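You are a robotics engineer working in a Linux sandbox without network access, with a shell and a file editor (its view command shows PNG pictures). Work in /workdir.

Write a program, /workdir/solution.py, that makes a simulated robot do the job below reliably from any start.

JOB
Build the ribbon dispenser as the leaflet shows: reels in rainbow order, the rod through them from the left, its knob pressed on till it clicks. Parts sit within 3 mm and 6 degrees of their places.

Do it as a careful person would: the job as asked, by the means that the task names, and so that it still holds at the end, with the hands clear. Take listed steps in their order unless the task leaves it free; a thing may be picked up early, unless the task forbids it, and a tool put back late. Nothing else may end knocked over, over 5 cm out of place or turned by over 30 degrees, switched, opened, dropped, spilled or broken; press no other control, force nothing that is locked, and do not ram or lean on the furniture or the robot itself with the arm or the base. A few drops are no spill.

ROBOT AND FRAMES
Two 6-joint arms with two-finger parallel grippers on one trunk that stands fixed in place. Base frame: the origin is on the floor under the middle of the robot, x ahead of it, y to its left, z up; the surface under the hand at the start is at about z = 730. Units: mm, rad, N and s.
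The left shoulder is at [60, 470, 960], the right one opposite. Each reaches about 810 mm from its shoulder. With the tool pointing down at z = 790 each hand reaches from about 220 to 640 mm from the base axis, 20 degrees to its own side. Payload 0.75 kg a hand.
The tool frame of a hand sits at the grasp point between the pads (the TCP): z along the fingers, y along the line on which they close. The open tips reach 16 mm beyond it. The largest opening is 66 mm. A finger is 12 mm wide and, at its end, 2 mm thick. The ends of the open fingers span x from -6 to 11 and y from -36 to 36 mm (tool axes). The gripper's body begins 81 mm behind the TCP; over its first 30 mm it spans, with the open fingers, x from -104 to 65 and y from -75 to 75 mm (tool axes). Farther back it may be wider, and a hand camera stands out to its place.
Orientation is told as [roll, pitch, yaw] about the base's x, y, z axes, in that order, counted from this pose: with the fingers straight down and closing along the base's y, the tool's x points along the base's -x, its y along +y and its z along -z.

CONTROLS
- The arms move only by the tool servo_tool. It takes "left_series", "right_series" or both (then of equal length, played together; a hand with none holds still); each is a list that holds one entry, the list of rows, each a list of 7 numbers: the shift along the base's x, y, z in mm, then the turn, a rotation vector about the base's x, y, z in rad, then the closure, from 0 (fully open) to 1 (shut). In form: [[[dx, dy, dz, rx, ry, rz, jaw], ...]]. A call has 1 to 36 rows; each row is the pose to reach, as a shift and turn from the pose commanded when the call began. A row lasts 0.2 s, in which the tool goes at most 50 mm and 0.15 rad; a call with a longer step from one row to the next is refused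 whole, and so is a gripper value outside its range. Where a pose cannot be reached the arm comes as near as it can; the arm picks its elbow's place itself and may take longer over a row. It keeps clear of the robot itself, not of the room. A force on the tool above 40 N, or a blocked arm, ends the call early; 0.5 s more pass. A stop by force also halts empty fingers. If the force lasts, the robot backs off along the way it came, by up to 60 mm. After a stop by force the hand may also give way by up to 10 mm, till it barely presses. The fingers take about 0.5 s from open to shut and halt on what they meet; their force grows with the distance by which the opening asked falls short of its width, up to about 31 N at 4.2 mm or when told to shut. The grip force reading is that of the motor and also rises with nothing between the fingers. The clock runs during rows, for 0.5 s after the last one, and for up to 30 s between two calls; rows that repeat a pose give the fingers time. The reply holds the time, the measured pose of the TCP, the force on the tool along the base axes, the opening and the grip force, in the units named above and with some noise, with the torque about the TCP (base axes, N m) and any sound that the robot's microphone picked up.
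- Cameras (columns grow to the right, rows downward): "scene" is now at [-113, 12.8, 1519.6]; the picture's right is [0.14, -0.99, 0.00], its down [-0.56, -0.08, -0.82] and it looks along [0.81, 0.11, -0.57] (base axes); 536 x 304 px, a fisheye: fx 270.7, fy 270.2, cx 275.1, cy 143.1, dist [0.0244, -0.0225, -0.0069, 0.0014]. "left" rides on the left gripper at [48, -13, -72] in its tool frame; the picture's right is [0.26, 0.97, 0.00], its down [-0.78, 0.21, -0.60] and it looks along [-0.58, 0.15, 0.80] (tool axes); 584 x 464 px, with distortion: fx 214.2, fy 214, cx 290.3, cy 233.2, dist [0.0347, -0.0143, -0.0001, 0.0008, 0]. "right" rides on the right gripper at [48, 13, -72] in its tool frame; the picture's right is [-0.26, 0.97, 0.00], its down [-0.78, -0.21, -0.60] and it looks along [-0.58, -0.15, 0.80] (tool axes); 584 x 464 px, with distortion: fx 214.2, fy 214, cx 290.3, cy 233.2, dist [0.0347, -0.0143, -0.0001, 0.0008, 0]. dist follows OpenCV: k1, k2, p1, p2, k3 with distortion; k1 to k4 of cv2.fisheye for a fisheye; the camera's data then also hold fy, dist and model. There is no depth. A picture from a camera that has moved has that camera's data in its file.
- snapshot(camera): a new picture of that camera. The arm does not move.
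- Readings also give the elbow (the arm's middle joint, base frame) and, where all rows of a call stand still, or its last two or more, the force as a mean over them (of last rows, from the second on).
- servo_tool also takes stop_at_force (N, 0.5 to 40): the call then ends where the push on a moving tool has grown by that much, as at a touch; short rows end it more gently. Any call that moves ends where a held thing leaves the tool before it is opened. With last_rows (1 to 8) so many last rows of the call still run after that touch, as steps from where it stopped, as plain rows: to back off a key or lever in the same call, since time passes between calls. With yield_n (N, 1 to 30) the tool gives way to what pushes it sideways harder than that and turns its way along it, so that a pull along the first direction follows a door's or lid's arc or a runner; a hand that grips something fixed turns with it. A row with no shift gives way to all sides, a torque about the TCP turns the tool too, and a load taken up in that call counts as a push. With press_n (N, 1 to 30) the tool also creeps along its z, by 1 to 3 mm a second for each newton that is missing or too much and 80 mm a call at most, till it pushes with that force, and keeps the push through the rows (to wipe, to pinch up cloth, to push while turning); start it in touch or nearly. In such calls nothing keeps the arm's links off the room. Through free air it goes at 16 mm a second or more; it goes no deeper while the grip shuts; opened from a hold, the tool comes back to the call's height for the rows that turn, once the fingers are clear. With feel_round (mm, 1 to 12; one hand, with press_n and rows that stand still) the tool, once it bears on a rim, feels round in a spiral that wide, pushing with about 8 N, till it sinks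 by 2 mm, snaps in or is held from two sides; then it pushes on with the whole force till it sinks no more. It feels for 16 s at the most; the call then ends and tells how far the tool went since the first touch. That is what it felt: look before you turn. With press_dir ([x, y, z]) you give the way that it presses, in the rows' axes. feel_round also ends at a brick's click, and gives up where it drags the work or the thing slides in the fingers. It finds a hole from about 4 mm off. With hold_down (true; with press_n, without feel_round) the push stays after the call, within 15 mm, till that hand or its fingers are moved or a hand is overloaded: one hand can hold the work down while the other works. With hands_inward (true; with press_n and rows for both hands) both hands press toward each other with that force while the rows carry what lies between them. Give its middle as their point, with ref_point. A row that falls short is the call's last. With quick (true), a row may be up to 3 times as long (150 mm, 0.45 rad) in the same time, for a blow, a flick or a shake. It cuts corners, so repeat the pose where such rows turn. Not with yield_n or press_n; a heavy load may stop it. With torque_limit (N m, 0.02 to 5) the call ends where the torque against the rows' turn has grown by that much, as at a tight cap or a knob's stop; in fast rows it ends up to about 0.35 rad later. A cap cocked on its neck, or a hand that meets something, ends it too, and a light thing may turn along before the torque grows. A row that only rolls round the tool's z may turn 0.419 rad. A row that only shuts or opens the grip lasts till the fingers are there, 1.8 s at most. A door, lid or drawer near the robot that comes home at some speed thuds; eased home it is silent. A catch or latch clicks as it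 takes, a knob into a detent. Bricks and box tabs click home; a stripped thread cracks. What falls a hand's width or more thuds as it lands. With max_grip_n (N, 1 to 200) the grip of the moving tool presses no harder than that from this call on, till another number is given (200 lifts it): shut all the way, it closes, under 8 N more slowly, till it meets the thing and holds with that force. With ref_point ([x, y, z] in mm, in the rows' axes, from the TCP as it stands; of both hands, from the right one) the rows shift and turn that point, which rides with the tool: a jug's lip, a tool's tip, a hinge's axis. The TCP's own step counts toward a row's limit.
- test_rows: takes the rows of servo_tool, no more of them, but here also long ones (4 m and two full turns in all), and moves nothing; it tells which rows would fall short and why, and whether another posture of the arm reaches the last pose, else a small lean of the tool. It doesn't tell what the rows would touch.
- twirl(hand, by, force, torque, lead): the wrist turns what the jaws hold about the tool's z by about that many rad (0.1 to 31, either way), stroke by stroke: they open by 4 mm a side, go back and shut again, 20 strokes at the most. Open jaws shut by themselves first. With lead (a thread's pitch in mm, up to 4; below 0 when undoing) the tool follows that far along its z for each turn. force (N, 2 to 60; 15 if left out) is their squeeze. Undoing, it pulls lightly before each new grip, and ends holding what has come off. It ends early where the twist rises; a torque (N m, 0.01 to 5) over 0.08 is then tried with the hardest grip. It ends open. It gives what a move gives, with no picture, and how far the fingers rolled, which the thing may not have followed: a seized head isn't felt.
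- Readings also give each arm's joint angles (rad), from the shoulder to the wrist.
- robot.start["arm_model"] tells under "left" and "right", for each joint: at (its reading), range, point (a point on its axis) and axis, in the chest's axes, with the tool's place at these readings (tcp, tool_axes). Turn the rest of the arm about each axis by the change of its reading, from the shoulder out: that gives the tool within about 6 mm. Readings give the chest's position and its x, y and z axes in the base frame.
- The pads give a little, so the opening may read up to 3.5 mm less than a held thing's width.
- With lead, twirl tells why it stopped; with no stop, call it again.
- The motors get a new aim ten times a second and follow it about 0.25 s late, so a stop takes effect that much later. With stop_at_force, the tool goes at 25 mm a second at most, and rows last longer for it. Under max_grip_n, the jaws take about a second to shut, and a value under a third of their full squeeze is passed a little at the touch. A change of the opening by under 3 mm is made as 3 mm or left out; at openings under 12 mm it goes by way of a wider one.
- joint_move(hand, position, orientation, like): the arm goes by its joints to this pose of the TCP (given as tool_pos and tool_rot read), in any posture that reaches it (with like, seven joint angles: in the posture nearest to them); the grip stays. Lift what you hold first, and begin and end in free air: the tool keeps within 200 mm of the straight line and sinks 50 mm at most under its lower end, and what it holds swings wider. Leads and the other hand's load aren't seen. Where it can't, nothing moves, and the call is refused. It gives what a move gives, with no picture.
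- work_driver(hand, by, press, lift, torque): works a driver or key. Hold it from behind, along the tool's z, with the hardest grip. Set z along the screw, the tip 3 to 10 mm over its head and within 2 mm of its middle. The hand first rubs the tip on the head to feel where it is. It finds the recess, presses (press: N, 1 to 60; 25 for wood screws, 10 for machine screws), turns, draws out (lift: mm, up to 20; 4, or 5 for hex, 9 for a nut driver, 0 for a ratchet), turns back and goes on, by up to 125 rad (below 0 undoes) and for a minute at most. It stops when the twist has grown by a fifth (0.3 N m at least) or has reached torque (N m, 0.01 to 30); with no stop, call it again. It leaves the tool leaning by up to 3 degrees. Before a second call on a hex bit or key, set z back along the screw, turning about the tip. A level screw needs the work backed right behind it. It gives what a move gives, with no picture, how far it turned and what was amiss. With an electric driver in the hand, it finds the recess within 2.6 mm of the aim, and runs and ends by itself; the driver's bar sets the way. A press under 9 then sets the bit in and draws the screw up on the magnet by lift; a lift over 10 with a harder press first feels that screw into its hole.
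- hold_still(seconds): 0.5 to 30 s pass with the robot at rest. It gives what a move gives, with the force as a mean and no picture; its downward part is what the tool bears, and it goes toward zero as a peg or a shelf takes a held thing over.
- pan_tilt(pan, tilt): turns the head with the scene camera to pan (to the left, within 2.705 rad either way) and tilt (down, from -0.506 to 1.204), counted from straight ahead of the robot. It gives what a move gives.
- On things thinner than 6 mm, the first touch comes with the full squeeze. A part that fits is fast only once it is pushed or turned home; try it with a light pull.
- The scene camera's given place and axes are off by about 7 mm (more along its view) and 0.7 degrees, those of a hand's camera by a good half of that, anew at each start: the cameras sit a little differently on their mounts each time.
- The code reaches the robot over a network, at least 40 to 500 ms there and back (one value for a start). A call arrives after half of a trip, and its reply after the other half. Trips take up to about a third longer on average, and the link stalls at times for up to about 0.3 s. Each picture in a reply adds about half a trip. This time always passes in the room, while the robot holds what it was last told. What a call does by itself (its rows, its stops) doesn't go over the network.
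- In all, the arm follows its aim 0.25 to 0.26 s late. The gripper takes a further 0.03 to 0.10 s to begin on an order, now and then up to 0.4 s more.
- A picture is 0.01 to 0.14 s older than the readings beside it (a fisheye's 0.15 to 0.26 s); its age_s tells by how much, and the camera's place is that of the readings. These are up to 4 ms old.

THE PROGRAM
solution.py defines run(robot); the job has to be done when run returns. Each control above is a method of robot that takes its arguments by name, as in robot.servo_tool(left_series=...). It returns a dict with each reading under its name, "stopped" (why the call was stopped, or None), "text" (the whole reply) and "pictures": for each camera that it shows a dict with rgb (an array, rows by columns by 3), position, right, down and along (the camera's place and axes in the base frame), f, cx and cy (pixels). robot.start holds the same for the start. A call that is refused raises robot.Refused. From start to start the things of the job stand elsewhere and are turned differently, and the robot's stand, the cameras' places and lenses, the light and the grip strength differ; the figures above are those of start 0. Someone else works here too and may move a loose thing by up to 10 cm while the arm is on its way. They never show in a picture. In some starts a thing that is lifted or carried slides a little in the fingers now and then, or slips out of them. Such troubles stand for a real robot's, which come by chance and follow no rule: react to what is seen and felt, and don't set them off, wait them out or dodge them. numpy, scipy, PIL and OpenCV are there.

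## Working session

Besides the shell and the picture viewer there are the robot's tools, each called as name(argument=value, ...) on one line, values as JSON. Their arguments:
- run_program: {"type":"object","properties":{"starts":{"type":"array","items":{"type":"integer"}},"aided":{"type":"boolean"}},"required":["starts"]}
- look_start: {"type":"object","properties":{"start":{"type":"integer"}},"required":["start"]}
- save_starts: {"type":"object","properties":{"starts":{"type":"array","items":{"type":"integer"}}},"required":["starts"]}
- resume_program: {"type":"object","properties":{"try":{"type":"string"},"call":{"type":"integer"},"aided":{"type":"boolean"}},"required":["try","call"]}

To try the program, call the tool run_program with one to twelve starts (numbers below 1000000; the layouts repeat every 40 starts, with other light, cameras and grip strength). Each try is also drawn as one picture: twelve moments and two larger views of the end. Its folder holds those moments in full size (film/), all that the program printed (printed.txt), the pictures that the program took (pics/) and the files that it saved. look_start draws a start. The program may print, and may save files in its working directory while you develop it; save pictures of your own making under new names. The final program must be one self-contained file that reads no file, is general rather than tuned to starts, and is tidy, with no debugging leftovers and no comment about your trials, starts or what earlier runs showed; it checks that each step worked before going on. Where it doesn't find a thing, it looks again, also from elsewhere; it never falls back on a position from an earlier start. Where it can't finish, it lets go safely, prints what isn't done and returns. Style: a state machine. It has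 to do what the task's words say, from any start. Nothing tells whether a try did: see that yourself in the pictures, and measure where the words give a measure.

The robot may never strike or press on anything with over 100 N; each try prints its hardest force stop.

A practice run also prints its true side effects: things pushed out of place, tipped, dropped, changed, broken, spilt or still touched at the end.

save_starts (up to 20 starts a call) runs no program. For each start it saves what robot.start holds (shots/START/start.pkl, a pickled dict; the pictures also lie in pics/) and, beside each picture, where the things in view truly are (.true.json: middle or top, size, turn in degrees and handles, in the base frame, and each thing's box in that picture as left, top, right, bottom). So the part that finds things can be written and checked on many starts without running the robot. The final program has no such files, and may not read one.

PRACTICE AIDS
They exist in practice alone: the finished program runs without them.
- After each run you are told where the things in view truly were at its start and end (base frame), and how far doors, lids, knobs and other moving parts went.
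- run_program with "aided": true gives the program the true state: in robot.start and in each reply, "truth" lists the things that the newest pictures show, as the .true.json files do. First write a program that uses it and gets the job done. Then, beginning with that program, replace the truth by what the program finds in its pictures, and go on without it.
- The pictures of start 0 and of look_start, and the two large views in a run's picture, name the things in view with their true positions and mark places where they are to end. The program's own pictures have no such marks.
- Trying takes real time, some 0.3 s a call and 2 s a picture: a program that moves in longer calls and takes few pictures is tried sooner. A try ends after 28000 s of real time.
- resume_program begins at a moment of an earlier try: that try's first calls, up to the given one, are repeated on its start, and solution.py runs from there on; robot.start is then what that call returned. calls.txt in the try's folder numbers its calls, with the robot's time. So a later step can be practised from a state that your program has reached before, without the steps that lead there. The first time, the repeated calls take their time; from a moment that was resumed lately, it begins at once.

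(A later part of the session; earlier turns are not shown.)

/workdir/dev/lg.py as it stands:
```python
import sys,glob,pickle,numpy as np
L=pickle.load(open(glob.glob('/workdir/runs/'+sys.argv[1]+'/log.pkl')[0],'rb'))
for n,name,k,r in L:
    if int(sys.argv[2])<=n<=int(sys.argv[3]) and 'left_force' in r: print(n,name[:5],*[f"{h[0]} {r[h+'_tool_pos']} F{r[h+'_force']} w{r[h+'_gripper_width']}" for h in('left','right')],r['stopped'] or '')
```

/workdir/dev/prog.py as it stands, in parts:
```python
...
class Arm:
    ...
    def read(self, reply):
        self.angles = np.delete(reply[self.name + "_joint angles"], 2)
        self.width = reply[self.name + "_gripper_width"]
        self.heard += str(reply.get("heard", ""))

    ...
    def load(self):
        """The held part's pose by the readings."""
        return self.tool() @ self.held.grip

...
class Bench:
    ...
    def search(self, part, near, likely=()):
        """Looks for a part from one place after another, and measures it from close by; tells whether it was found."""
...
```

run_program(starts=[50,52,53,54,56,57,58,59,60,61,62,63])

```text
start 50: the program ran to its end; ended at 1030 s after 353 calls; force stops 0; side effects: none; picture: runs/047_start50/film.png
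truly, at the start (base frame, mm): end cheek middle [625.0, 260.0, 777.0], turned -90.0 degrees; end cheek middle [625.0, 180.0, 777.0], turned -90.0 degrees; red satin reel middle [625.0, -290.0, 763.0], turned 9.0 degrees; orange satin reel middle [525.0, -350.0, 763.0], turned 10.0 degrees; yellow satin reel middle [525.0, -230.0, 763.0], turned 15.0 degrees; green satin reel middle [625.0, -230.0, 763.0], turned 11.0 degrees; blue satin reel middle [525.0, -290.0, 763.0], turned 12.0 degrees; purple satin reel middle [625.0, -350.0, 763.0], turned 7.0 degrees; reel rod middle [454.0, 217.0, 753.0], turned 0.0 degrees; tie rail middle [462.0, -43.0, 741.0], turned -104.0 degrees; rod knob middle [421.0, -290.0, 747.0], turned 180.0 degrees; ribbon project board middle [520.0, -30.0, 741.0], turned -90.0 degrees; dispenser base middle [550.0, -50.0, 752.0], turned -90.0 degrees; folded yellow t-shirt middle [555.0, -555.0, 761.0], turned -89.0 degrees; folded yellow t-shirt middle [565.0, -551.0, 740.0], turned -91.0 degrees
truly, at the end (base frame, mm): end cheek middle [549.0, 26.0, 781.0], turned -90.0 degrees; end cheek middle [550.0, -127.0, 781.0], turned -90.0 degrees; red satin reel middle [549.0, 6.0, 779.0], turned 0.0 degrees; orange satin reel middle [549.0, -17.0, 779.0], turned 0.0 degrees; yellow satin reel middle [549.0, -39.0, 779.0], turned 0.0 degrees; green satin reel middle [549.0, -61.0, 779.0], turned -180.0 degrees; blue satin reel middle [549.0, -84.0, 779.0], turned 0.0 degrees; purple satin reel middle [549.0, -107.0, 779.0], turned -180.0 degrees; reel rod middle [550.0, -46.0, 778.0], turned 0.0 degrees; tie rail middle [549.0, -50.0, 819.0], turned -90.0 degrees; folded yellow t-shirt middle [555.0, -555.0, 761.0], turned -89.0 degrees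; folded yellow t-shirt middle [565.0, -551.0, 740.0], turned -91.0 degrees
the dispenser is built

start 52: the program ran to its end; ended at 936 s after 364 calls; force stops 0; side effects: none; picture: runs/047_start52/film.png
truly, at the start (base frame, mm): end cheek middle [525.0, 310.0, 777.0], turned -90.0 degrees; end cheek middle [525.0, 230.0, 777.0], turned -90.0 degrees; red satin reel middle [525.0, -240.0, 763.0], turned 10.0 degrees; orange satin reel middle [425.0, -300.0, 763.0], turned 11.0 degrees; yellow satin reel middle [425.0, -180.0, 763.0], turned 16.0 degrees; green satin reel middle [525.0, -180.0, 763.0], turned 12.0 degrees; blue satin reel middle [425.0, -240.0, 763.0], turned 13.0 degrees; purple satin reel middle [525.0, -300.0, 763.0], turned 8.0 degrees; reel rod middle [354.0, 267.0, 753.0], turned 0.0 degrees; tie rail middle [330.0, -88.0, 741.0], turned -67.0 degrees; rod knob middle [321.0, -240.0, 747.0], turned 180.0 degrees; ribbon project board middle [420.0, 20.0, 741.0], turned -90.0 degrees; dispenser base middle [450.0, 0.0, 752.0], turned -90.0 degrees
truly, at the end (base frame, mm): end cheek middle [450.0, 76.0, 781.0], turned -90.0 degrees; end cheek middle [449.0, -77.0, 781.0], turned -90.0 degrees; red satin reel middle [449.0, 55.0, 779.0], turned 0.0 degrees; orange satin reel middle [449.0, 33.0, 779.0], turned 0.0 degrees; yellow satin reel middle [449.0, 11.0, 779.0], turned 0.0 degrees; green satin reel middle [449.0, -13.0, 779.0], turned 0.0 degrees; blue satin reel middle [449.0, -35.0, 779.0], turned -173.0 degrees; purple satin reel middle [450.0, -57.0, 779.0], turned -3.0 degrees; reel rod middle [449.0, 3.0, 778.0], turned 0.0 degrees; tie rail middle [449.0, -1.0, 819.0], turned -90.0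 degrees; rod knob middle [449.0, -93.0, 778.0], turned 180.0 degrees; folded yellow t-shirt middle [455.0, -505.0, 761.0], turned -89.0 degrees; folded yellow t-shirt middle [465.0, -501.0, 740.0], turned -91.0 degrees
the dispenser is built

start 53: the program ran to its end; ended at 948 s after 378 calls; force stops 0; side effects: none; picture: runs/047_start53/film.png
truly, at the start (base frame, mm): end cheek middle [475.0, 160.0, 777.0], turned -90.0 degrees; end cheek middle [475.0, 80.0, 777.0], turned -90.0 degrees; red satin reel middle [475.0, -390.0, 763.0], turned 10.0 degrees; orange satin reel middle [375.0, -450.0, 763.0], turned 11.0 degrees; yellow satin reel middle [375.0, -330.0, 763.0], turned 17.0 degrees; green satin reel middle [475.0, -330.0, 763.0], turned 12.0 degrees; blue satin reel middle [375.0, -390.0, 763.0], turned 13.0 degrees; purple satin reel middle [475.0, -450.0, 763.0], turned 8.0 degrees; reel rod middle [304.0, 117.0, 753.0], turned 0.0 degrees; tie rail middle [268.0, -204.0, 741.0], turned -141.0 degrees; rod knob middle [271.0, -390.0, 747.0], turned 180.0 degrees; ribbon project board middle [370.0, -130.0, 741.0], turned -90.0 degrees; dispenser base middle [400.0, -150.0, 752.0], turned -90.0 degrees; dispenser leaflet middle [715.0, -55.0, 863.0], turned -86.0 degrees
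truly, at the end (base frame, mm): end cheek middle [398.0, -74.0, 781.0], turned -90.0 degrees; end cheek middle [399.0, -227.0, 781.0], turned -90.0 degrees; red satin reel middle [398.0, -93.0, 779.0], turned -180.0 degrees; orange satin reel middle [398.0, -116.0, 779.0], turned 0.0 degrees; yellow satin reel middle [398.0, -139.0, 779.0], turned 0.0 degrees; green satin reel middle [398.0, -162.0, 779.0], turned -180.0 degrees; blue satin reel middle [398.0, -184.0, 779.0], turned -180.0 degrees; purple satin reel middle [398.0, -208.0, 779.0], turned -180.0 degrees; reel rod middle [398.0, -147.0, 778.0], turned 0.0 degrees; tie rail middle [399.0, -151.0, 819.0], turned -90.0 degrees; rod knob middle [398.0, -244.0, 778.0], turned -180.0 degrees; folded yellow t-shirt middle [405.0, -655.0, 761.0], turned -89.0 degrees; dispenser base middle [398.0, -150.0, 752.0], turned -90.0 degrees; folded yellow t-shirt middle [415.0, -651.0, 740.0], turned -91.0 degrees; ribbon project board middle [369.0, -130.0, 741.0], turned -90.0 degrees
the cheek has not gone into its slot
the cheek has not gone into its slot
the dispenser is built

start 54: the program ran to its end; ended at 1019 s after 394 calls; force stops 0; side effects: none; picture: runs/047_start54/film.png
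truly, at the start (base frame, mm): end cheek middle [525.0, 310.0, 777.0], turned -90.0 degrees; end cheek middle [525.0, 230.0, 777.0], turned -90.0 degrees; red satin reel middle [525.0, -240.0, 763.0], turned 9.0 degrees; orange satin reel middle [425.0, -300.0, 763.0], turned 10.0 degrees; yellow satin reel middle [425.0, -180.0, 763.0], turned 15.0 degrees; green satin reel middle [525.0, -180.0, 763.0], turned 11.0 degrees; blue satin reel middle [425.0, -240.0, 763.0], turned 12.0 degrees; purple satin reel middle [525.0, -300.0, 763.0], turned 8.0 degrees; reel rod middle [354.0, 267.0, 753.0], turned 0.0 degrees; tie rail middle [356.0, -75.0, 741.0], turned 89.0 degrees; rod knob middle [321.0, -240.0, 747.0], turned 180.0 degrees; ribbon project board middle [420.0, 20.0, 741.0], turned -90.0 degrees; dispenser base middle [450.0, 0.0, 752.0], turned -90.0 degrees
truly, at the end (base frame, mm): end cheek middle [450.0, 76.0, 781.0], turned -90.0 degrees; end cheek middle [451.0, -77.0, 781.0], turned -90.0 degrees; red satin reel middle [450.0, 56.0, 779.0], turned 0.0 degrees; orange satin reel middle [450.0, 33.0, 779.0], turned 0.0 degrees; yellow satin reel middle [450.0, 11.0, 779.0], turned 0.0 degrees; green satin reel middle [450.0, -11.0, 779.0], turned 0.0 degrees; blue satin reel middle [450.0, -35.0, 779.0], turned 0.0 degrees; purple satin reel middle [450.0, -57.0, 779.0], turned 0.0 degrees; reel rod middle [450.0, 4.0, 778.0], turned 1.0 degrees; tie rail middle [451.0, 0.0, 819.0], turned 90.0 degrees; rod knob middle [452.0, -92.0, 778.0], turned -179.0 degrees; folded yellow t-shirt middle [455.0, -505.0, 761.0], turned -89.0 degrees; folded yellow t-shirt middle [465.0, -501.0, 740.0], turned -91.0 degrees
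the cheek is not where it was
the dispenser is built

start 56: the program ran to its end; ended at 921 s after 375 calls; force stops 0; side effects: none; picture: runs/047_start56/film.png
truly, at the start (base frame, mm): end cheek middle [575.0, 160.0, 777.0], turned -90.0 degrees; end cheek middle [575.0, 80.0, 777.0], turned -90.0 degrees; red satin reel middle [575.0, -390.0, 763.0], turned 8.0 degrees; orange satin reel middle [475.0, -450.0, 763.0], turned 10.0 degrees; yellow satin reel middle [475.0, -330.0, 763.0], turned 14.0 degrees; green satin reel middle [575.0, -330.0, 763.0], turned 10.0 degrees; blue satin reel middle [475.0, -390.0, 763.0], turned 11.0 degrees; purple satin reel middle [575.0, -450.0, 763.0], turned 7.0 degrees; reel rod middle [404.0, 117.0, 753.0], turned 0.0 degrees; tie rail middle [365.0, -150.0, 741.0], turned -92.0 degrees; rod knob middle [372.0, -390.0, 747.0], turned 180.0 degrees; ribbon project board middle [470.0, -130.0, 741.0], turned -90.0 degrees; dispenser base middle [500.0, -150.0, 752.0], turned -90.0 degrees; folded yellow t-shirt middle [505.0, -654.0, 761.0], turned -89.0 degrees; folded yellow t-shirt middle [515.0, -650.0, 740.0], turned -91.0 degrees
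truly, at the end (base frame, mm): end cheek middle [500.0, -74.0, 781.0], turned -90.0 degrees; end cheek middle [499.0, -227.0, 781.0], turned -90.0 degrees; red satin reel middle [499.0, -94.0, 779.0], turned -180.0 degrees; orange satin reel middle [499.0, -117.0, 779.0], turned -180.0 degrees; yellow satin reel middle [499.0, -139.0, 779.0], turned -180.0 degrees; green satin reel middle [499.0, -162.0, 779.0], turned 0.0 degrees; blue satin reel middle [499.0, -184.0, 779.0], turned 0.0 degrees; purple satin reel middle [499.0, -207.0, 779.0], turned 0.0 degrees; reel rod middle [500.0, -146.0, 778.0], turned 0.0 degrees; tie rail middle [499.0, -151.0, 819.0], turned -90.0 degrees; folded yellow t-shirt middle [505.0, -654.0, 761.0], turned -89.0 degrees; folded yellow t-shirt middle [515.0, -650.0, 740.0], turned -91.0 degrees; dispenser base middle [499.0, -150.0, 752.0], turned -90.0 degrees; ribbon project board middle [470.0, -130.0, 741.0], turned -90.0 degrees
the dispenser is built

start 57: the program ran to its end; ended at 970 s after 362 calls; force stops 0; side effects: none; picture: runs/047_start57/film.png
truly, at the start (base frame, mm): end cheek middle [475.0, 210.0, 777.0], turned -90.0 degrees; end cheek middle [475.0, 130.0, 777.0], turned -90.0 degrees; red satin reel middle [475.0, -340.0, 763.0], turned 9.0 degrees; orange satin reel middle [375.0, -400.0, 763.0], turned 10.0 degrees; yellow satin reel middle [375.0, -280.0, 763.0], turned 16.0 degrees; green satin reel middle [475.0, -280.0, 763.0], turned 12.0 degrees; blue satin reel middle [375.0, -340.0, 763.0], turned 12.0 degrees; purple satin reel middle [475.0, -400.0, 763.0], turned 7.0 degrees; reel rod middle [304.0, 167.0, 753.0], turned 0.0 degrees; tie rail middle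 [278.0, -67.0, 741.0], turned 124.0 degrees; rod knob middle [271.0, -340.0, 747.0], turned 180.0 degrees; ribbon project board middle [370.0, -80.0, 741.0], turned -90.0 degrees; dispenser base middle [400.0, -100.0, 752.0], turned -90.0 degrees; folded yellow t-shirt middle [405.0, -605.0, 761.0], turned -89.0 degrees; folded yellow t-shirt middle [415.0, -601.0, 740.0], turned -91.0 degrees
truly, at the end (base frame, mm): end cheek middle [400.0, -24.0, 781.0], turned -90.0 degrees; end cheek middle [399.0, -177.0, 781.0], turned -90.0 degrees; red satin reel middle [400.0, -44.0, 779.0], turned 0.0 degrees; orange satin reel middle [400.0, -67.0, 779.0], turned 180.0 degrees; yellow satin reel middle [400.0, -89.0, 779.0], turned 0.0 degrees; green satin reel middle [400.0, -111.0, 779.0], turned 180.0 degrees; blue satin reel middle [400.0, -135.0, 779.0], turned 0.0 degrees; purple satin reel middle [400.0, -156.0, 779.0], turned 180.0 degrees; reel rod middle [400.0, -97.0, 778.0], turned 0.0 degrees; tie rail middle [400.0, -100.0, 819.0], turned 90.0 degrees; rod knob middle [399.0, -193.0, 778.0], turned 180.0 degrees; folded yellow t-shirt middle [405.0, -605.0, 761.0], turned -89.0 degrees; folded yellow t-shirt middle [415.0, -601.0, 740.0], turned -91.0 degrees; dispenser base middle [400.0, -101.0, 752.0], turned -90.0 degrees; ribbon project board middle [370.0, -80.0, 741.0], turned -90.0 degrees
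the dispenser is built

start 58: the program ran to its end; ended at 938 s after 364 calls; force stops 0; side effects: none; picture: runs/047_start58/film.png
truly, at the start (base frame, mm): end cheek middle [575.0, 310.0, 777.0], turned -90.0 degrees; end cheek middle [575.0, 230.0, 777.0], turned -90.0 degrees; red satin reel middle [575.0, -240.0, 763.0], turned 9.0 degrees; orange satin reel middle [475.0, -300.0, 763.0], turned 11.0 degrees; yellow satin reel middle [475.0, -180.0, 763.0], turned 16.0 degrees; green satin reel middle [575.0, -180.0, 763.0], turned 12.0 degrees; blue satin reel middle [475.0, -240.0, 763.0], turned 13.0 degrees; purple satin reel middle [575.0, -300.0, 763.0], turned 8.0 degrees; reel rod middle [404.0, 267.0, 753.0], turned 0.0 degrees; tie rail middle [390.0, -85.0, 741.0], turned 100.0 degrees; rod knob middle [371.0, -240.0, 747.0], turned 180.0 degrees; ribbon project board middle [470.0, 20.0, 741.0], turned -90.0 degrees; dispenser base middle [500.0, 0.0, 752.0], turned -90.0 degrees; folded yellow t-shirt middle [505.0, -504.0, 761.0], turned -89.0 degrees; folded yellow t-shirt middle [515.0, -500.0, 740.0], turned -91.0 degrees
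truly, at the end (base frame, mm): end cheek middle [499.0, 76.0, 781.0], turned -90.0 degrees; end cheek middle [500.0, -77.0, 781.0], turned -90.0 degrees; red satin reel middle [500.0, 56.0, 779.0], turned 0.0 degrees; orange satin reel middle [500.0, 34.0, 779.0], turned 0.0 degrees; yellow satin reel middle [500.0, 11.0, 779.0], turned 0.0 degrees; green satin reel middle [500.0, -12.0, 779.0], turned 0.0 degrees; blue satin reel middle [500.0, -34.0, 779.0], turned 0.0 degrees; purple satin reel middle [500.0, -56.0, 779.0], turned 0.0 degrees; reel rod middle [499.0, 3.0, 778.0], turned 1.0 degrees; tie rail middle [500.0, 0.0, 819.0], turned 90.0 degrees; folded yellow t-shirt middle [505.0, -504.0, 761.0], turned -89.0 degrees; folded yellow t-shirt middle [515.0, -500.0, 740.0], turned -91.0 degrees
the dispenser is built

start 59: the program ran to its end; ended at 1021 s after 367 calls; force stops 0; side effects: none; picture: runs/047_start59/film.png
truly, at the start (base frame, mm): end cheek middle [575.0, 260.0, 777.0], turned -90.0 degrees; end cheek middle [575.0, 180.0, 777.0], turned -90.0 degrees; red satin reel middle [575.0, -290.0, 763.0], turned 9.0 degrees; orange satin reel middle [475.0, -350.0, 763.0], turned 10.0 degrees; yellow satin reel middle [475.0, -230.0, 763.0], turned 15.0 degrees; green satin reel middle [575.0, -230.0, 763.0], turned 11.0 degrees; blue satin reel middle [475.0, -290.0, 763.0], turned 12.0 degrees; purple satin reel middle [575.0, -350.0, 763.0], turned 7.0 degrees; reel rod middle [404.0, 217.0, 753.0], turned 0.0 degrees; tie rail middle [416.0, -79.0, 741.0], turned 90.0 degrees; rod knob middle [371.0, -290.0, 747.0], turned 180.0 degrees; ribbon project board middle [470.0, -30.0, 741.0], turned -90.0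 degrees; dispenser base middle [500.0, -50.0, 752.0], turned -90.0 degrees
truly, at the end (base frame, mm): end cheek middle [500.0, 27.0, 781.0], turned -90.0 degrees; end cheek middle [500.0, -126.0, 781.0], turned -90.0 degrees; red satin reel middle [500.0, 7.0, 779.0], turned 0.0 degrees; orange satin reel middle [500.0, -15.0, 779.0], turned 0.0 degrees; yellow satin reel middle [500.0, -38.0, 779.0], turned 0.0 degrees; green satin reel middle [500.0, -61.0, 779.0], turned 180.0 degrees; blue satin reel middle [500.0, -83.0, 779.0], turned 180.0 degrees; purple satin reel middle [500.0, -107.0, 779.0], turned 0.0 degrees; reel rod middle [501.0, -46.0, 778.0], turned 0.0 degrees; tie rail middle [500.0, -49.0, 819.0], turned 90.0 degrees; folded yellow t-shirt middle [505.0, -555.0, 761.0], turned -89.0 degrees; folded yellow t-shirt middle [515.0, -551.0, 740.0], turned -91.0 degrees
the dispenser is built

start 60: the program ran to its end; ended at 1231 s after 471 calls; force stops 0; side effects: none; picture: runs/047_start60/film.png
truly, at the start (base frame, mm): end cheek middle [625.0, 210.0, 777.0], turned -90.0 degrees; end cheek middle [625.0, 130.0, 777.0], turned -90.0 degrees; red satin reel middle [625.0, -340.0, 763.0], turned 10.0 degrees; orange satin reel middle [525.0, -400.0, 763.0], turned 11.0 degrees; yellow satin reel middle [525.0, -280.0, 763.0], turned 17.0 degrees; green satin reel middle [625.0, -280.0, 763.0], turned 12.0 degrees; blue satin reel middle [525.0, -340.0, 763.0], turned 13.0 degrees; purple satin reel middle [625.0, -400.0, 763.0], turned 8.0 degrees; reel rod middle [454.0, 167.0, 753.0], turned 0.0 degrees; tie rail middle [424.0, -191.0, 741.0], turned 118.0 degrees; rod knob middle [421.0, -340.0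, 747.0], turned 180.0 degrees; dispenser base middle [550.0, -100.0, 752.0], turned -90.0 degrees; folded yellow t-shirt middle [555.0, -605.0, 761.0], turned -89.0 degrees; ribbon project board middle [520.0, -80.0, 741.0], turned -90.0 degrees; folded yellow t-shirt middle [565.0, -601.0, 740.0], turned -91.0 degrees
truly, at the end (base frame, mm): end cheek middle [551.0, -23.0, 781.0], turned -90.0 degrees; end cheek middle [551.0, -176.0, 781.0], turned -90.0 degrees; red satin reel middle [551.0, -43.0, 779.0], turned 0.0 degrees; orange satin reel middle [551.0, -66.0, 779.0], turned 0.0 degrees; yellow satin reel middle [551.0, -89.0, 779.0], turned 0.0 degrees; green satin reel middle [551.0, -111.0, 779.0], turned 0.0 degrees; blue satin reel middle [551.0, -133.0, 779.0], turned 180.0 degrees; purple satin reel middle [551.0, -157.0, 779.0], turned 0.0 degrees; reel rod middle [551.0, -94.0, 778.0], turned 0.0 degrees; tie rail middle [551.0, -100.0, 819.0], turned -90.0 degrees; folded yellow t-shirt middle [555.0, -605.0, 761.0], turned -89.0 degrees; folded yellow t-shirt middle [565.0, -601.0, 740.0], turned -91.0 degrees; dispenser base middle [551.0, -100.0, 752.0], turned -90.0 degrees
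the cheek has not gone into its slot
the orange reel has slid in the fingers
the orange reel has not gone into its pocket
the tie rail is not between the fingers
the dispenser is built

start 61: the program ran to its end; ended at 1099 s after 360 calls; force stops 0; side effects: none; picture: runs/047_start61/film.png
truly, at the start (base frame, mm): end cheek middle [575.0, 260.0, 777.0], turned -90.0 degrees; end cheek middle [575.0, 180.0, 777.0], turned -90.0 degrees; red satin reel middle [575.0, -290.0, 763.0], turned 8.0 degrees; orange satin reel middle [475.0, -350.0, 763.0], turned 10.0 degrees; yellow satin reel middle [475.0, -230.0, 763.0], turned 14.0 degrees; green satin reel middle [575.0, -230.0, 763.0], turned 10.0 degrees; blue satin reel middle [475.0, -290.0, 763.0], turned 11.0 degrees; purple satin reel middle [575.0, -350.0, 763.0], turned 7.0 degrees; reel rod middle [404.0, 217.0, 753.0], turned 0.0 degrees; tie rail middle [365.0, -50.0, 741.0], turned -92.0 degrees; rod knob middle [371.0, -290.0, 747.0], turned 180.0 degrees; ribbon project board middle [470.0, -30.0, 741.0], turned -90.0 degrees; dispenser base middle [500.0, -50.0, 752.0], turned -90.0 degrees; folded yellow t-shirt middle [505.0, -555.0, 761.0], turned -89.0 degrees; folded yellow t-shirt middle [515.0, -551.0, 740.0], turned -91.0 degrees
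truly, at the end (base frame, mm): end cheek middle [499.0, 26.0, 781.0], turned -90.0 degrees; end cheek middle [499.0, -127.0, 781.0], turned -90.0 degrees; red satin reel middle [499.0, 7.0, 779.0], turned 0.0 degrees; orange satin reel middle [499.0, -16.0, 779.0], turned 0.0 degrees; yellow satin reel middle [499.0, -38.0, 779.0], turned 0.0 degrees; green satin reel middle [499.0, -62.0, 779.0], turned 0.0 degrees; blue satin reel middle [499.0, -85.0, 779.0], turned 0.0 degrees; purple satin reel middle [499.0, -107.0, 779.0], turned 0.0 degrees; reel rod middle [499.0, -47.0, 778.0], turned 0.0 degrees; tie rail middle [499.0, -51.0, 819.0], turned -90.0 degrees; folded yellow t-shirt middle [505.0, -555.0, 761.0], turned -89.0 degrees; folded yellow t-shirt middle [515.0, -551.0, 740.0], turned -91.0 degrees
the dispenser is built

start 62: the program ran to its end; ended at 952 s after 382 calls; force stops 0; side effects: none; picture: runs/047_start62/film.png
truly, at the start (base frame, mm): end cheek middle [525.0, 310.0, 777.0], turned -90.0 degrees; end cheek middle [525.0, 230.0, 777.0], turned -90.0 degrees; red satin reel middle [525.0, -240.0, 763.0], turned 8.0 degrees; orange satin reel middle [425.0, -300.0, 763.0], turned 10.0 degrees; yellow satin reel middle [425.0, -180.0, 763.0], turned 14.0 degrees; green satin reel middle [525.0, -180.0, 763.0], turned 10.0 degrees; blue satin reel middle [425.0, -240.0, 763.0], turned 11.0 degrees; purple satin reel middle [525.0, -300.0, 763.0], turned 7.0 degrees; reel rod middle [354.0, 267.0, 753.0], turned 0.0 degrees; tie rail middle [315.0, 0.0, 741.0], turned -92.0 degrees; rod knob middle [321.0, -240.0, 747.0], turned 180.0 degrees; ribbon project board middle [420.0, 20.0, 741.0], turned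 -90.0 degrees; dispenser base middle [450.0, 0.0, 752.0], turned -90.0 degrees
truly, at the end (base frame, mm): end cheek middle [450.0, 77.0, 781.0], turned -90.0 degrees; end cheek middle [450.0, -77.0, 781.0], turned -90.0 degrees; red satin reel middle [450.0, 56.0, 779.0], turned -180.0 degrees; orange satin reel middle [450.0, 33.0, 779.0], turned 0.0 degrees; yellow satin reel middle [450.0, 11.0, 779.0], turned 0.0 degrees; green satin reel middle [450.0, -12.0, 779.0], turned 0.0 degrees; blue satin reel middle [450.0, -33.0, 779.0], turned 0.0 degrees; purple satin reel middle [450.0, -56.0, 779.0], turned 0.0 degrees; reel rod middle [450.0, 4.0, 778.0], turned 0.0 degrees; tie rail middle [450.0, 0.0, 819.0], turned -90.0 degrees; rod knob middle [450.0, -92.0, 778.0], turned 179.0 degrees; folded yellow t-shirt middle [455.0, -505.0, 761.0], turned -89.0 degrees; folded yellow t-shirt middle [465.0, -501.0, 740.0], turned -91.0 degrees
the purple reel has not gone into its pocket
the dispenser is built

start 63: the program ran to its end; ended at 820 s after 337 calls; force stops 0; side effects: none; picture: runs/047_start63/film.png
truly, at the start (base frame, mm): end cheek middle [475.0, 310.0, 777.0], turned -90.0 degrees; end cheek middle [475.0, 230.0, 777.0], turned -90.0 degrees; red satin reel middle [475.0, -240.0, 763.0], turned 8.0 degrees; orange satin reel middle [375.0, -300.0, 763.0], turned 10.0 degrees; yellow satin reel middle [375.0, -180.0, 763.0], turned 14.0 degrees; green satin reel middle [475.0, -180.0, 763.0], turned 11.0 degrees; blue satin reel middle [375.0, -240.0, 763.0], turned 12.0 degrees; purple satin reel middle [475.0, -300.0, 763.0], turned 7.0 degrees; reel rod middle [304.0, 267.0, 753.0], turned 0.0 degrees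; tie rail middle [318.0, 8.0, 741.0], turned -96.0 degrees; rod knob middle [271.0, -240.0, 747.0], turned 180.0 degrees; dispenser base middle [400.0, 0.0, 752.0], turned -90.0 degrees; ribbon project board middle [370.0, 20.0, 741.0], turned -90.0 degrees; folded yellow t-shirt middle [405.0, -505.0, 761.0], turned -89.0 degrees; folded yellow t-shirt middle [415.0, -500.0, 740.0], turned -91.0 degrees; dispenser leaflet middle [717.0, 54.0, 863.0], turned -91.0 degrees
truly, at the end (base frame, mm): end cheek middle [399.0, 76.0, 781.0], turned -90.0 degrees; end cheek middle [400.0, -77.0, 781.0], turned -90.0 degrees; red satin reel middle [399.0, 57.0, 779.0], turned -180.0 degrees; orange satin reel middle [399.0, 34.0, 779.0], turned -180.0 degrees; yellow satin reel middle [399.0, 11.0, 779.0], turned 0.0 degrees; green satin reel middle [399.0, -11.0, 779.0], turned 0.0 degrees; blue satin reel middle [400.0, -34.0, 779.0], turned 0.0 degrees; purple satin reel middle [400.0, -56.0, 779.0], turned 0.0 degrees; reel rod middle [400.0, 4.0, 778.0], turned 1.0 degrees; tie rail middle [399.0, 0.0, 819.0], turned -90.0 degrees; rod knob middle [401.0, -93.0, 778.0], turned -179.0 degrees; folded yellow t-shirt middle [405.0, -505.0, 761.0], turned -89.0 degrees; folded yellow t-shirt middle [415.0, -500.0, 740.0], turned -91.0 degrees; yellow t-shirt middle [717.0, -459.0, 766.0], its own corners (two of the hem, then the upper outer ends) [[796.0, -454.0, 735.0], [724.0, -463.0, 735.0], [668.0, -361.0, 735.0], [772.0, -536.0, 735.0]], the middle of its top edge [633.0, -436.0, 739.0], 20% lying open
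the dispenser is built
```

```bash
cd /workdir; grep -n "ROD_END\s*[,=]" src/b_model.py; sed -n 1,40p src/b_model.py; awk '/STATE press_knob/{p=1} p{print} /STATE prepare tie/{if(p)exit}' runs/047_start60/trace.txt | grep -v "colour\|    fit REEL\|fit CHEEK" | cut -c1-170 | head -70
```

```text
25:ROD_END = (SHAFT_LENGTH - KNOB_DEPTH) / 2


# ---------------------------------------------------------------- the kit, as convex pieces

COLOURS = {
    "mat": (112, 112, 116), "walnut": (135, 92, 72), "maple": (215, 178, 125), "brass": (185, 140, 55),
    "label": (235, 210, 160), "white": (225, 218, 210), "hollow": (45, 32, 26), "bore": (120, 114, 108),
    "red": (200, 45, 50), "orange": (230, 120, 40), "yellow": (225, 190, 55), "green": (65, 150, 70),
    "blue": (55, 105, 190), "purple": (130, 65, 165), "black": (25, 24, 24),
}
RAINBOW = ("red", "orange", "yellow", "green", "blue", "purple")
TABLE_HEIGHT = 730.0
MAT = (-190, 130, -340, 380)
GRID_PITCH = 20
BASE_TOP = 16.0
CHEEK_Y = 76.5
TAB_DEPTH = 12.0
CHEEK_TOP = 74.0
PEG_TIP = 83.0
BORE_HEIGHT = 39.4
CHEEK_SEAT = BASE_TOP - TAB_DEPTH
ROD_HEIGHT = CHEEK_SEAT + BORE_HEIGHT
SHAFT_LENGTH, HEAD_LENGTH = 176.0, 18.0
KNOB_LENGTH, KNOB_DEPTH = 19.0, 9.8
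ROD_END = (SHAFT_LENGTH - KNOB_DEPTH) / 2
REEL_REST = 43.5
POCKET_PITCH = 22.5


class Piece:
    """A convex solid of one colour: its bounding planes and sample points along its edges."""

    def __init__(self, points, colour, step=2.0, traced=True):
        self.colour = colour
        hull = ConvexHull(np.asarray(points, float))
        corners, faces = hull.points, hull.equations
        self.corners = corners[hull.vertices]
        self.planes = faces[np.unique(np.round(faces, 4) + 0.0, axis=0, return_index=True)[1]]
        self.middle = (corners.min(0) + corners.max(0)) / 2
        self.radius = np.linalg.norm(corners - self.middle, axis=1).max()
372  989 STATE press_knob knob
373  991 force 6.0 [array([ -1.3, 116.8,  49.2]), array([   0.7, -102.4,   52.1])]
374  994 force 11.0 [array([ -2.5, 116.5,  48.9]), array([  -0.2, -101.8,   51.8])]
375  996 force 16.0 [array([ -1.3, 117.6,  48.5]), array([  -0.2, -101.2,   51.3])]
376  998 force 16.0 [array([ -1.4, 117.9,  47.5]), array([  -0.2, -100.2,   52.4])]
377 1000 STOPPED stopped in row 7 (right hand): the arm was blocked; the commanded pose is now the measured one
378 1003 STOPPED stopped in row 8 (right hand): the arm was blocked; the commanded pose is now the measured one
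379 1005 STOPPED stopped in row 7 (right hand): the arm was blocked; the commanded pose is now the measured one
380 1007 STOPPED stopped in row 8 (right hand): the arm was blocked; the commanded pose is now the measured one
381 1009 STOPPED stopped in row 7 (right hand): the arm was blocked; the commanded pose is now the measured one
381 1009 SOUND ['heard: snap']
382 1011 STATE centre_rod knob
383 1013   move l 5 at [ -3.5 138.2  43.1] err [-0.2  0.3 -3.6  0.1  0.3 -0. ] F [ 6 -4 -4]
386 1026   move l 55 at [-219.6  511.6  253.2] err [ 1.3  0.  -0.  -0.2 -0.2  0.1] F [2 0 0]
387 1026   cam 1.20 0/1 [-0.5  0.1  0.3 -0.  -0.1 -0. ] s0 0.1s
387 1026     fit KNOB 3 0.08 [-0.  -0.  -0.1  0.1 -0.4 -0.1] sd [0.6 0.5 1.  0.8 1.8 1.4]
387 1026     fit KNOB 20 0.60 [-0.7 -0.  -0.7  0.1  0.6 -0.1] sd [0.8 0.4 1.2 0.7 2.2 1.2]
387 1026     fit KNOB 18 0.57 [ 2.2 -0.1 -5.9  0.1 -0.2 -0.3] sd [0.9 0.4 1.2 0.7 2.4 1.2]
387 1026     fit KNOB 8 0.32 [-2.  -0.  -1.7  0.2 -3.3 -0.4] sd [1.8 0.6 2.3 0.9 4.6 1.6]
387 1026     fit KNOB 6 0.25 [ 1.1  0.   1.   0.2 -1.5 -0.2] sd [2.  0.6 3.1 0.9 5.2 1.6]
387 1026     fit KNOB 17 0.51 [-4.   0.   5.6 -0.1  2.3  0.2] sd [1.  0.4 1.4 0.7 2.4 1.2]
387 1026     fit KNOB 3 0.08 [-1.3 -0.  -0.9  0.  -1.2 -0.1] sd [1.4 0.6 1.7 1.1 4.8 1.9]
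387 1026     fit KNOB 3 0.13 [ 1.8 -0.   0.5 -0.1 -1.1  0.2] sd [1.8 0.7 3.6 0.8 4.2 1.3]
387 1026 STATE release knob
389 1030   jaw r 38 37.6
390 1033   move r 9 at [  -8.7 -125.1   91.5] err [-0.4 -0.9 -1.8  0.   0.3  0.2] F [ 6  2 -2]
390 1033 STATE check knob
391 1033   cam 1.16 0/1 [-0.2  0.   0.3  0.  -0.1 -0. ] s0 0.2s
391 1033     fit KNOB 24 0.48 [ 0.4  0.  -0.3  0.7 -0.   0.1] sd [0.3 0.3 1.3 1.5 0.  1.4]
391 1033 inspect knob True [ 0.4  0.  -0.3]
391 1033 STATE choose knob
391 1033 STATE inspect knob
393 1040   move r 25 at [-53.  -72.8 117.3] err [ 0.6 -1.3  1.7  0.2 -0.2 -0. ] F [0 1 2]
394 1040   cam 1.14 0/1 [-0.3  0.3 -0.3 -0.   0.  -0.1] s0 0.2s
395 1044   move r 11 at [-67.5  13.1 100.5] err [-0.5 -0.3  0.2 -0.1  0.1  0.1] F [-4 -4  0]
396 1044   cam 1.05 0/1 [-0.1 -0.1 -0.4 -0.  -0.1 -0. ] s0 0.2s
397 1048   move r 13 at [-123.8  110.1  141.6] err [-0.8  0.9  0.7  0.2 -0.1  0.2] F [-4 -7 -1]
398 1048   cam 1.01 0/1 [-0.1  0.  -0.1  0.  -0.  -0. ] s0 0.2s
398 1048     fit BASE 587 0.67 [ 0.  -0.1  0.1 -0.  -0.  -0. ] sd [0.1 0.1 0.2 0.1 0.3 0.1]
398 1048 inspect cheek True [ 0.1 -0.3 -0.4]
398 1048 inspect cheek True [-0.1 -0.3 -0.3]
398 1048 inspect red reel True [ 0.1  1.2 -0.8]
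398 1048 inspect orange reel True [ 0.   0.9 -0.2]
398 1048 inspect yellow reel True [ 0.1  0.2 -0.6]
398 1048 inspect green reel True [0.  0.7 0. ]
398 1048 inspect blue reel True [-0.3  0.6  0.4]
398 1048 inspect purple reel True [ 0.1 -0.3 -0.1]
398 1048     fit ROD 28 0.52 [-0.7 -0.4 -0.9  0.3  0.   0.1] sd [1.1 0.4 0.9 1.2 0.  0.9]
398 1048 inspect rod True [-0.7 -0.4 -0.9]
398 1048     fit KNOB 20 0.62 [-0.2  0.7 -0.3  0.3  0.  -0.4] sd [0.9 0.5 1.2 1.9 0.  1.8]
398 1048 inspect knob True [-0.2  0.7 -0.3]
398 1048 STATE choose knob
398 1048 STATE prepare tie rail
```

```bash
cd /workdir/dev; cat sm.py; python3 sm.py 047 | cut -c1-260
```

```text
# sm.py runprefix : short summary of each try
import sys,glob,re
for d in sorted(glob.glob('/workdir/runs/'+sys.argv[1]+'*')):
    T=open(d+'/trace.txt').read().split('\n'); out=[]; st=None; n=0; aims=0; force=None
    for l in T:
        w=l.split()
        if len(w)<3: continue
        if w[2]=='STATE':
            if st in('push_rod','set_knob','fit_rail','level_rail'): out.append(f'{st}:{aims}')
            if st=='press_knob': out.append(f'F{force}')
            st=w[3]; aims=0
            if st in('set_down','recover','find','withdraw','turn_head'): out.append(f'[{w[0]} {st} {" ".join(w[4:])}]')
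        elif w[2]=='aim': aims+=1
        elif w[2]=='force': force=w[3]
        elif w[2] in('PRINT','STOPPED'): out.append(f'<{w[0]} '+' '.join(w[3:])[:70]+'>')
        elif w[2]=='SOUND': out.append(f'({w[0]} '+' '.join(w[3:])[:40]+')')
        elif w[2]=='CAM' and 'FAILED' in l and 'locate' in l: out.append(f'!{w[0]}')
        elif w[2]=='END': out.append(f'real {w[4]}')
    print(d.split('/')[-1],*out)
047_start50 [38 set_down cheek] push_rod:19 set_knob:2 (294 ['heard: snap']) F16.0 fit_rail:2 level_rail:2 <353 the dispenser is built> real 1665
047_start52 [39 set_down cheek] push_rod:17 set_knob:3 (303 ['heard: snap']) F16.0 fit_rail:5 level_rail:3 <364 the dispenser is built> real 1498
047_start53 [41 set_down cheek] <92 the cheek has not gone into its slot> [92 recover cheek] [93 withdraw cheek] <104 the cheek has not gone into its slot> [104 recover cheek] [105 withdraw cheek] push_rod:25 set_knob:3 (328 ['heard: snap']) F11.0 fit_rail:4 l
047_start54 <33 the cheek is not where it was> [33 recover cheek] [36 find cheek] [53 set_down cheek] [63 find cheek] push_rod:15 set_knob:2 (327 ['heard: snap']) F16.0 fit_rail:5 level_rail:6 <394 the dispenser is built> real 1631
047_start56 [42 set_down cheek] [87 set_down cheek] push_rod:20 set_knob:5 (326 ['heard: snap']) F16.0 fit_rail:2 level_rail:2 <375 the dispenser is built> real 1557
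047_start57 [40 set_down cheek] push_rod:21 set_knob:5 (306 ['heard: snap']) F16.0 fit_rail:3 level_rail:4 <362 the dispenser is built> real 1575
047_start58 [40 set_down cheek] !58 push_rod:18 set_knob:4 (300 ['heard: snap']) F16.0 fit_rail:7 level_rail:2 <364 the dispenser is built> real 1512
047_start59 [42 set_down cheek] push_rod:20 set_knob:5 (310 ['heard: snap']) F11.0 fit_rail:3 level_rail:2 <367 the dispenser is built> real 1629
047_start60 [40 set_down cheek] <95 the cheek has not gone into its slot> [95 recover cheek] [96 withdraw cheek] [98 set_down cheek] [107 find cheek] <177 the orange reel has slid in the fingers> [177 recover orange reel] [178 withdraw orange reel] <187 the or
047_start61 [39 set_down cheek] !57 push_rod:20 set_knob:2 (300 ['heard: snap']) F16.0 fit_rail:5 level_rail:3 <360 the dispenser is built> real 1702
047_start62 [39 set_down cheek] <226 the purple reel has not gone into its pocket> [226 recover purple reel] [227 withdraw purple reel] push_rod:19 set_knob:2 (319 ['heard: snap']) F16.0 fit_rail:3 level_rail:2 <382 the dispenser is built> real 1555
047_start63 push_rod:14 set_knob:4 (280 ['heard: snap']) F16.0 fit_rail:2 level_rail:2 <337 the dispenser is built> real 1351
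```

```bash
cd /workdir; ls shots | head -3; ls shots/0 shots/0/pics 2>/dev/null; python3 - <<'E'
import json,glob
f=glob.glob('/workdir/shots/*/pics/*scene*.true.json')[0]
d=json.load(open(f)); print(f); print(json.dumps(d)[:2500])
E
cd dev; python3 lg.py 047_start60 370 383 | cut -c1-200
```

```text
0
1
10
shots/0:
pics
start.pkl

shots/0/pics:
000_left.json
000_left.png
000_left.true.json
000_right.json
000_right.png
000_right.true.json
000_scene.json
000_scene.png
000_scene.true.json
/workdir/shots/3/pics/000_scene.true.json
{"time_s": 0.0, "things": [{"name": "end cheek", "centre": [475.0, 210.0, 777.0], "size": [10.0, 54.0, 83.0], "yaw": -90.0, "tilt": 0, "foot_top_z": [736.0, 819.0], "box": [184, 194, 193, 217]}, {"name": "end cheek", "centre": [475.0, 130.0, 777.0], "size": [10.0, 54.0, 83.0], "yaw": -90.0, "tilt": 0, "foot_top_z": [736.0, 819.0], "box": [208, 194, 216, 216]}, {"name": "red satin reel", "centre": [475.0, -340.0, 763.0], "size": [50.0, 50.0, 18.0], "yaw": 10.0, "tilt": 90, "foot_top_z": [738.0, 788.0], "box": [341, 190, 350, 204]}, {"name": "orange satin reel", "centre": [375.0, -400.0, 763.0], "size": [50.0, 50.0, 18.0], "yaw": 11.0, "tilt": 90, "foot_top_z": [738.0, 788.0], "box": [363, 208, 376, 224]}, {"name": "yellow satin reel", "centre": [375.0, -280.0, 763.0], "size": [50.0, 50.0, 18.0], "yaw": 17.0, "tilt": 90, "foot_top_z": [738.0, 788.0], "box": [331, 213, 342, 229]}, {"name": "green satin reel", "centre": [475.0, -280.0, 763.0], "size": [50.0, 50.0, 18.0], "yaw": 13.0, "tilt": 90, "foot_top_z": [738.0, 788.0], "box": [325, 191, 334, 205]}, {"name": "blue satin reel", "centre": [375.0, -340.0, 763.0], "size": [50.0, 50.0, 18.0], "yaw": 13.0, "tilt": 90, "foot_top_z": [738.0, 788.0], "box": [348, 211, 360, 226]}, {"name": "purple satin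 reel", "centre": [475.0, -400.0, 763.0], "size": [50.0, 50.0, 18.0], "yaw": 8.0, "tilt": 90, "foot_top_z": [738.0, 788.0], "box": [355, 188, 365, 202]}, {"name": "reel rod", "centre": [304.0, 167.0, 753.0], "size": [22.0, 22.0, 194.0], "yaw": 0.0, "tilt": 90, "foot_top_z": [739.0, 766.0], "box": [169, 246, 231, 261]}, {"name": "tie rail", "centre": [263.0, -199.0, 741.0], "size": [176.0, 22.0, 10.0], "yaw": -33.0, "tilt": 0, "foot_top_z": [736.0, 746.0], "box": [308, 234, 332, 272]}, {"name": "rod knob", "centre": [271.0, -340.0, 747.0], "size": [22.0, 22.0, 19.0], "yaw": 180.0, "tilt": 90, "foot_top_z": [735.0, 759.0], "box": [357, 243, 365, 251]}, {"name": "dispenser base", "centre": [400.0, -100.0, 752.0], "size": [190.0, 84.0, 32.0], "yaw": -90.0, "tilt": 0, "foot_top_z": [736.0, 768.0], "box": [252, 211, 312, 237]}, {"name": "ribbon project board", "centre": [370.0, -80.0, 741.0], "size": [720.0, 320.0, 23.0], "yaw": -90.0, "tilt": 0, "foot_top_z": [730.0, 753.0], "box": [155, 187, 397, 279]}, {"name": "folded yellow t-shirt", "centre": [405.0, -605.0, 761.0], "size": [189.0, 229.0, 21.0], "yaw": -89.0, "tilt": 0, "foot_top_z": [751.0, 772.0], "box": [383, 178, 447, 231]}, {"name": "folded yellow t-shirt", "cen
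371 servo l [546.4, 14.7, 790.2] F[1.2, -1.1, -2.5] w0.0 r [547.3, -210.1, 786.4] F[-4.8, -2.0, 1.2] w20.6 
372 servo l [546.5, 14.8, 790.2] F[2.7, -1.2, -2.5] w0.0 r [548.8, -199.5, 785.6] F[-4.3, -2.7, 1.0] w20.6 
373 servo l [546.7, 14.7, 790.1] F[-2.2, 6.2, 0.4] w0.0 r [550.0, -199.2, 786.7] F[2.2, -5.0, -1.7] w20.6 
374 servo l [545.8, 15.1, 789.3] F[-1.0, 9.9, 0.2] w0.0 r [549.0, -198.6, 786.2] F[0.2, -10.3, -1.4] w20.6 
375 servo l [546.7, 15.3, 789.8] F[-1.1, 14.5, -0.8] w0.0 r [549.5, -198.2, 786.2] F[-0.1, -14.1, -2.2] w20.6 
376 servo l [546.4, 15.4, 788.1] F[2.3, 12.0, -0.4] w0.0 r [549.2, -197.7, 786.1] F[3.2, -12.0, -1.2] w20.6 
377 servo l [545.0, 16.9, 786.8] F[-3.0, 4.1, 0.0] w0.0 r [549.5, -196.9, 785.8] F[1.3, -0.1, 0.1] w20.6 stopped in row 7 (right hand): the arm was blocked; the commanded pose is now the measured one
378 servo l [546.2, 17.1, 787.6] F[-4.2, 3.6, 0.6] w0.0 r [548.4, -196.2, 785.3] F[1.8, -0.1, 0.3] w20.6 stopped in row 8 (right hand): the arm was blocked; the commanded pose is now the measured one
379 servo l [545.4, 17.1, 787.0] F[-4.3, 2.9, 0.5] w0.0 r [547.5, -196.9, 785.4] F[1.8, 0.3, 0.6] w20.6 stopped in row 7 (right hand): the arm was blocked; the commanded pose is now the measured one
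380 servo l [544.4, 17.0, 786.5] F[-1.2, 1.7, 0.7] w0.0 r [548.0, -196.6, 785.6] F[2.2, 0.8, 0.4] w20.6 stopped in row 8 (right hand): the arm was blocked; the commanded pose is now the measured one
381 servo l [544.6, 15.9, 787.5] F[-4.2, 2.9, 1.5] w0.0 r [547.8, -195.9, 785.2] F[0.6, -0.5, 0.5] w20.6 stopped in row 7 (right hand): the arm was blocked; the commanded pose is now the measured one
382 servo l [545.3, 16.0, 788.0] F[-4.3, 3.1, 0.5] w0.0 r [547.9, -196.1, 785.2] F[-1.6, -0.8, 0.2] w20.6 
383 servo l [545.2, 37.6, 782.6] F[6.4, -3.6, -3.5] w0.0 r [547.9, -196.1, 785.2] F[-0.9, -0.5, 0.2] w20.6 
```

View /workdir/runs/047_start60/film.png

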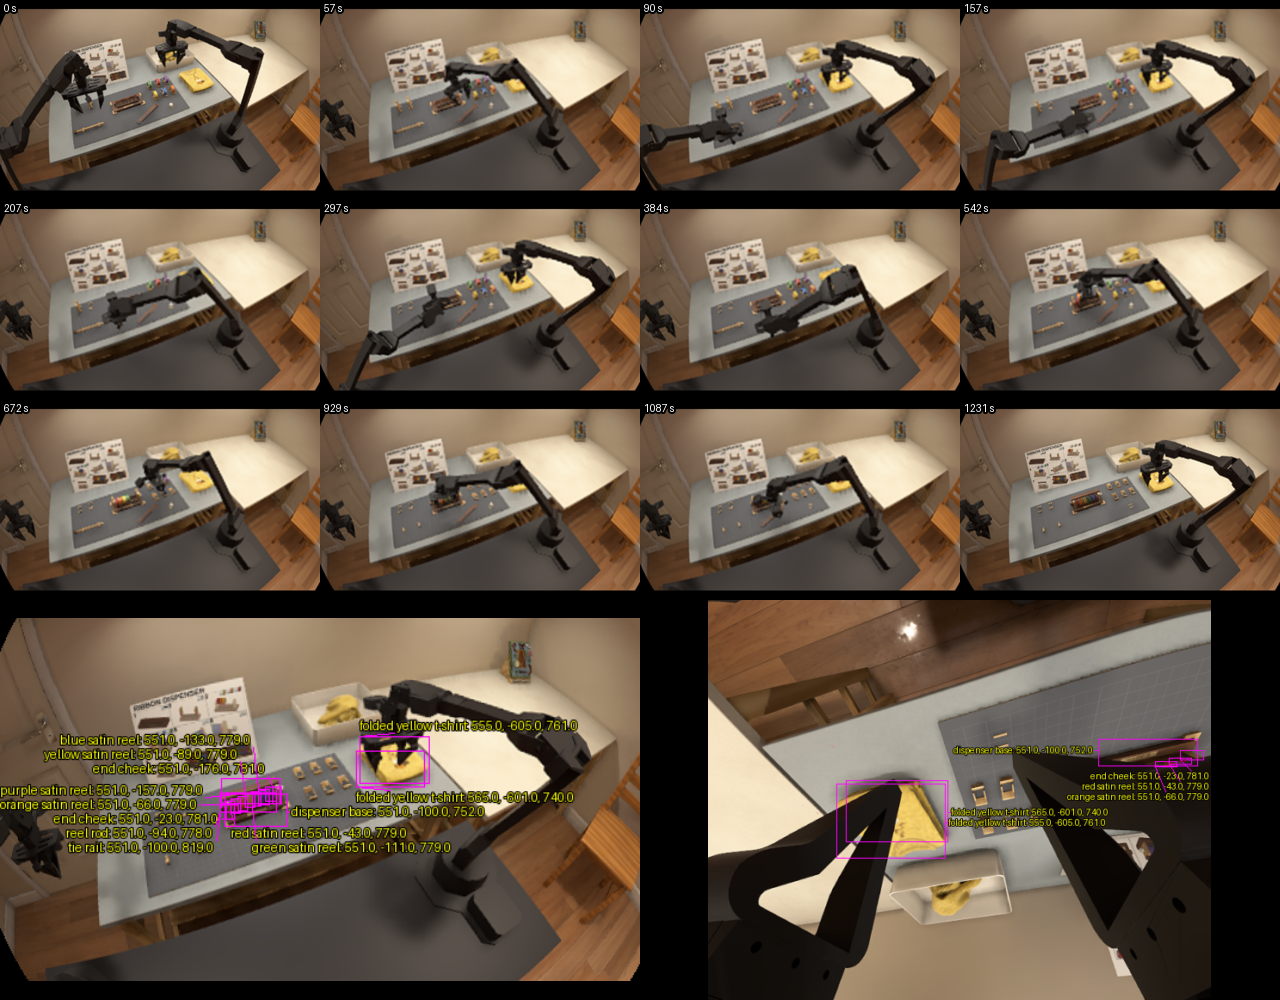

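```bash
cd /workdir; python3 - <<'E'
import glob,re,os
for d in sorted(glob.glob('runs/0[34]*')):
    f=d+'/trace.txt'
    if not os.path.exists(f): continue
    p=d+'/prog.py.txt'
    src=open(p).read() if os.path.exists(p) else ''
    m=re.search(r'KNOB_FORCES.*= (.*)',src)
    T=open(f).read().split('\n'); out=[]
    st=None
    for l in T:
        w=l.split()
        if len(w)<3: continue
        if w[2]=='STATE':
            if st=='press_knob': out.append((int(w[0])-n0-1,stops,w[3]))
            st=w[3]; n0=int(w[0]); stops=0
        elif w[2]=='STOPPED': stops+=1
    if out and m and '41' in m.group(1): print(d[5:],*[f'{a}/{b}'+('' if c=='centre_rod' else '!'+c) for a,b,c in out],end=' | ')
E
```

```text
034_start10 9/5 | 034_start12 4/0 | 034_start13 3/0 | 034_start20 5/1 | 034_start23 3/0 | 034_start25 2/0 | 034_start27 6/1 | 034_start30 2/0 | 034_start8 3/0 | 035_start16 5/1!recover 4/0 | 035_start17 4/0 | 035_start18 6/2 | 035_start19 5/0 | 035_start20 4/0 | 035_start21 4/0 | 035_start22 3/0 | 035_start25 3/0 | 035_start38 2/0 | 042_start11 4/0 | 044_start12 5/0 | 044_start17 3/0 | 044_start26 4/0 | 044_start7 5/0 | 047_start50 4/0 | 047_start52 5/0 | 047_start53 2/0 | 047_start54 4/0 | 047_start56 3/0 | 047_start57 3/0 | 047_start58 4/0 | 047_start59 2/0 | 047_start60 9/5 | 047_start61 3/0 | 047_start62 3/0 | 047_start63 5/0 | 
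```

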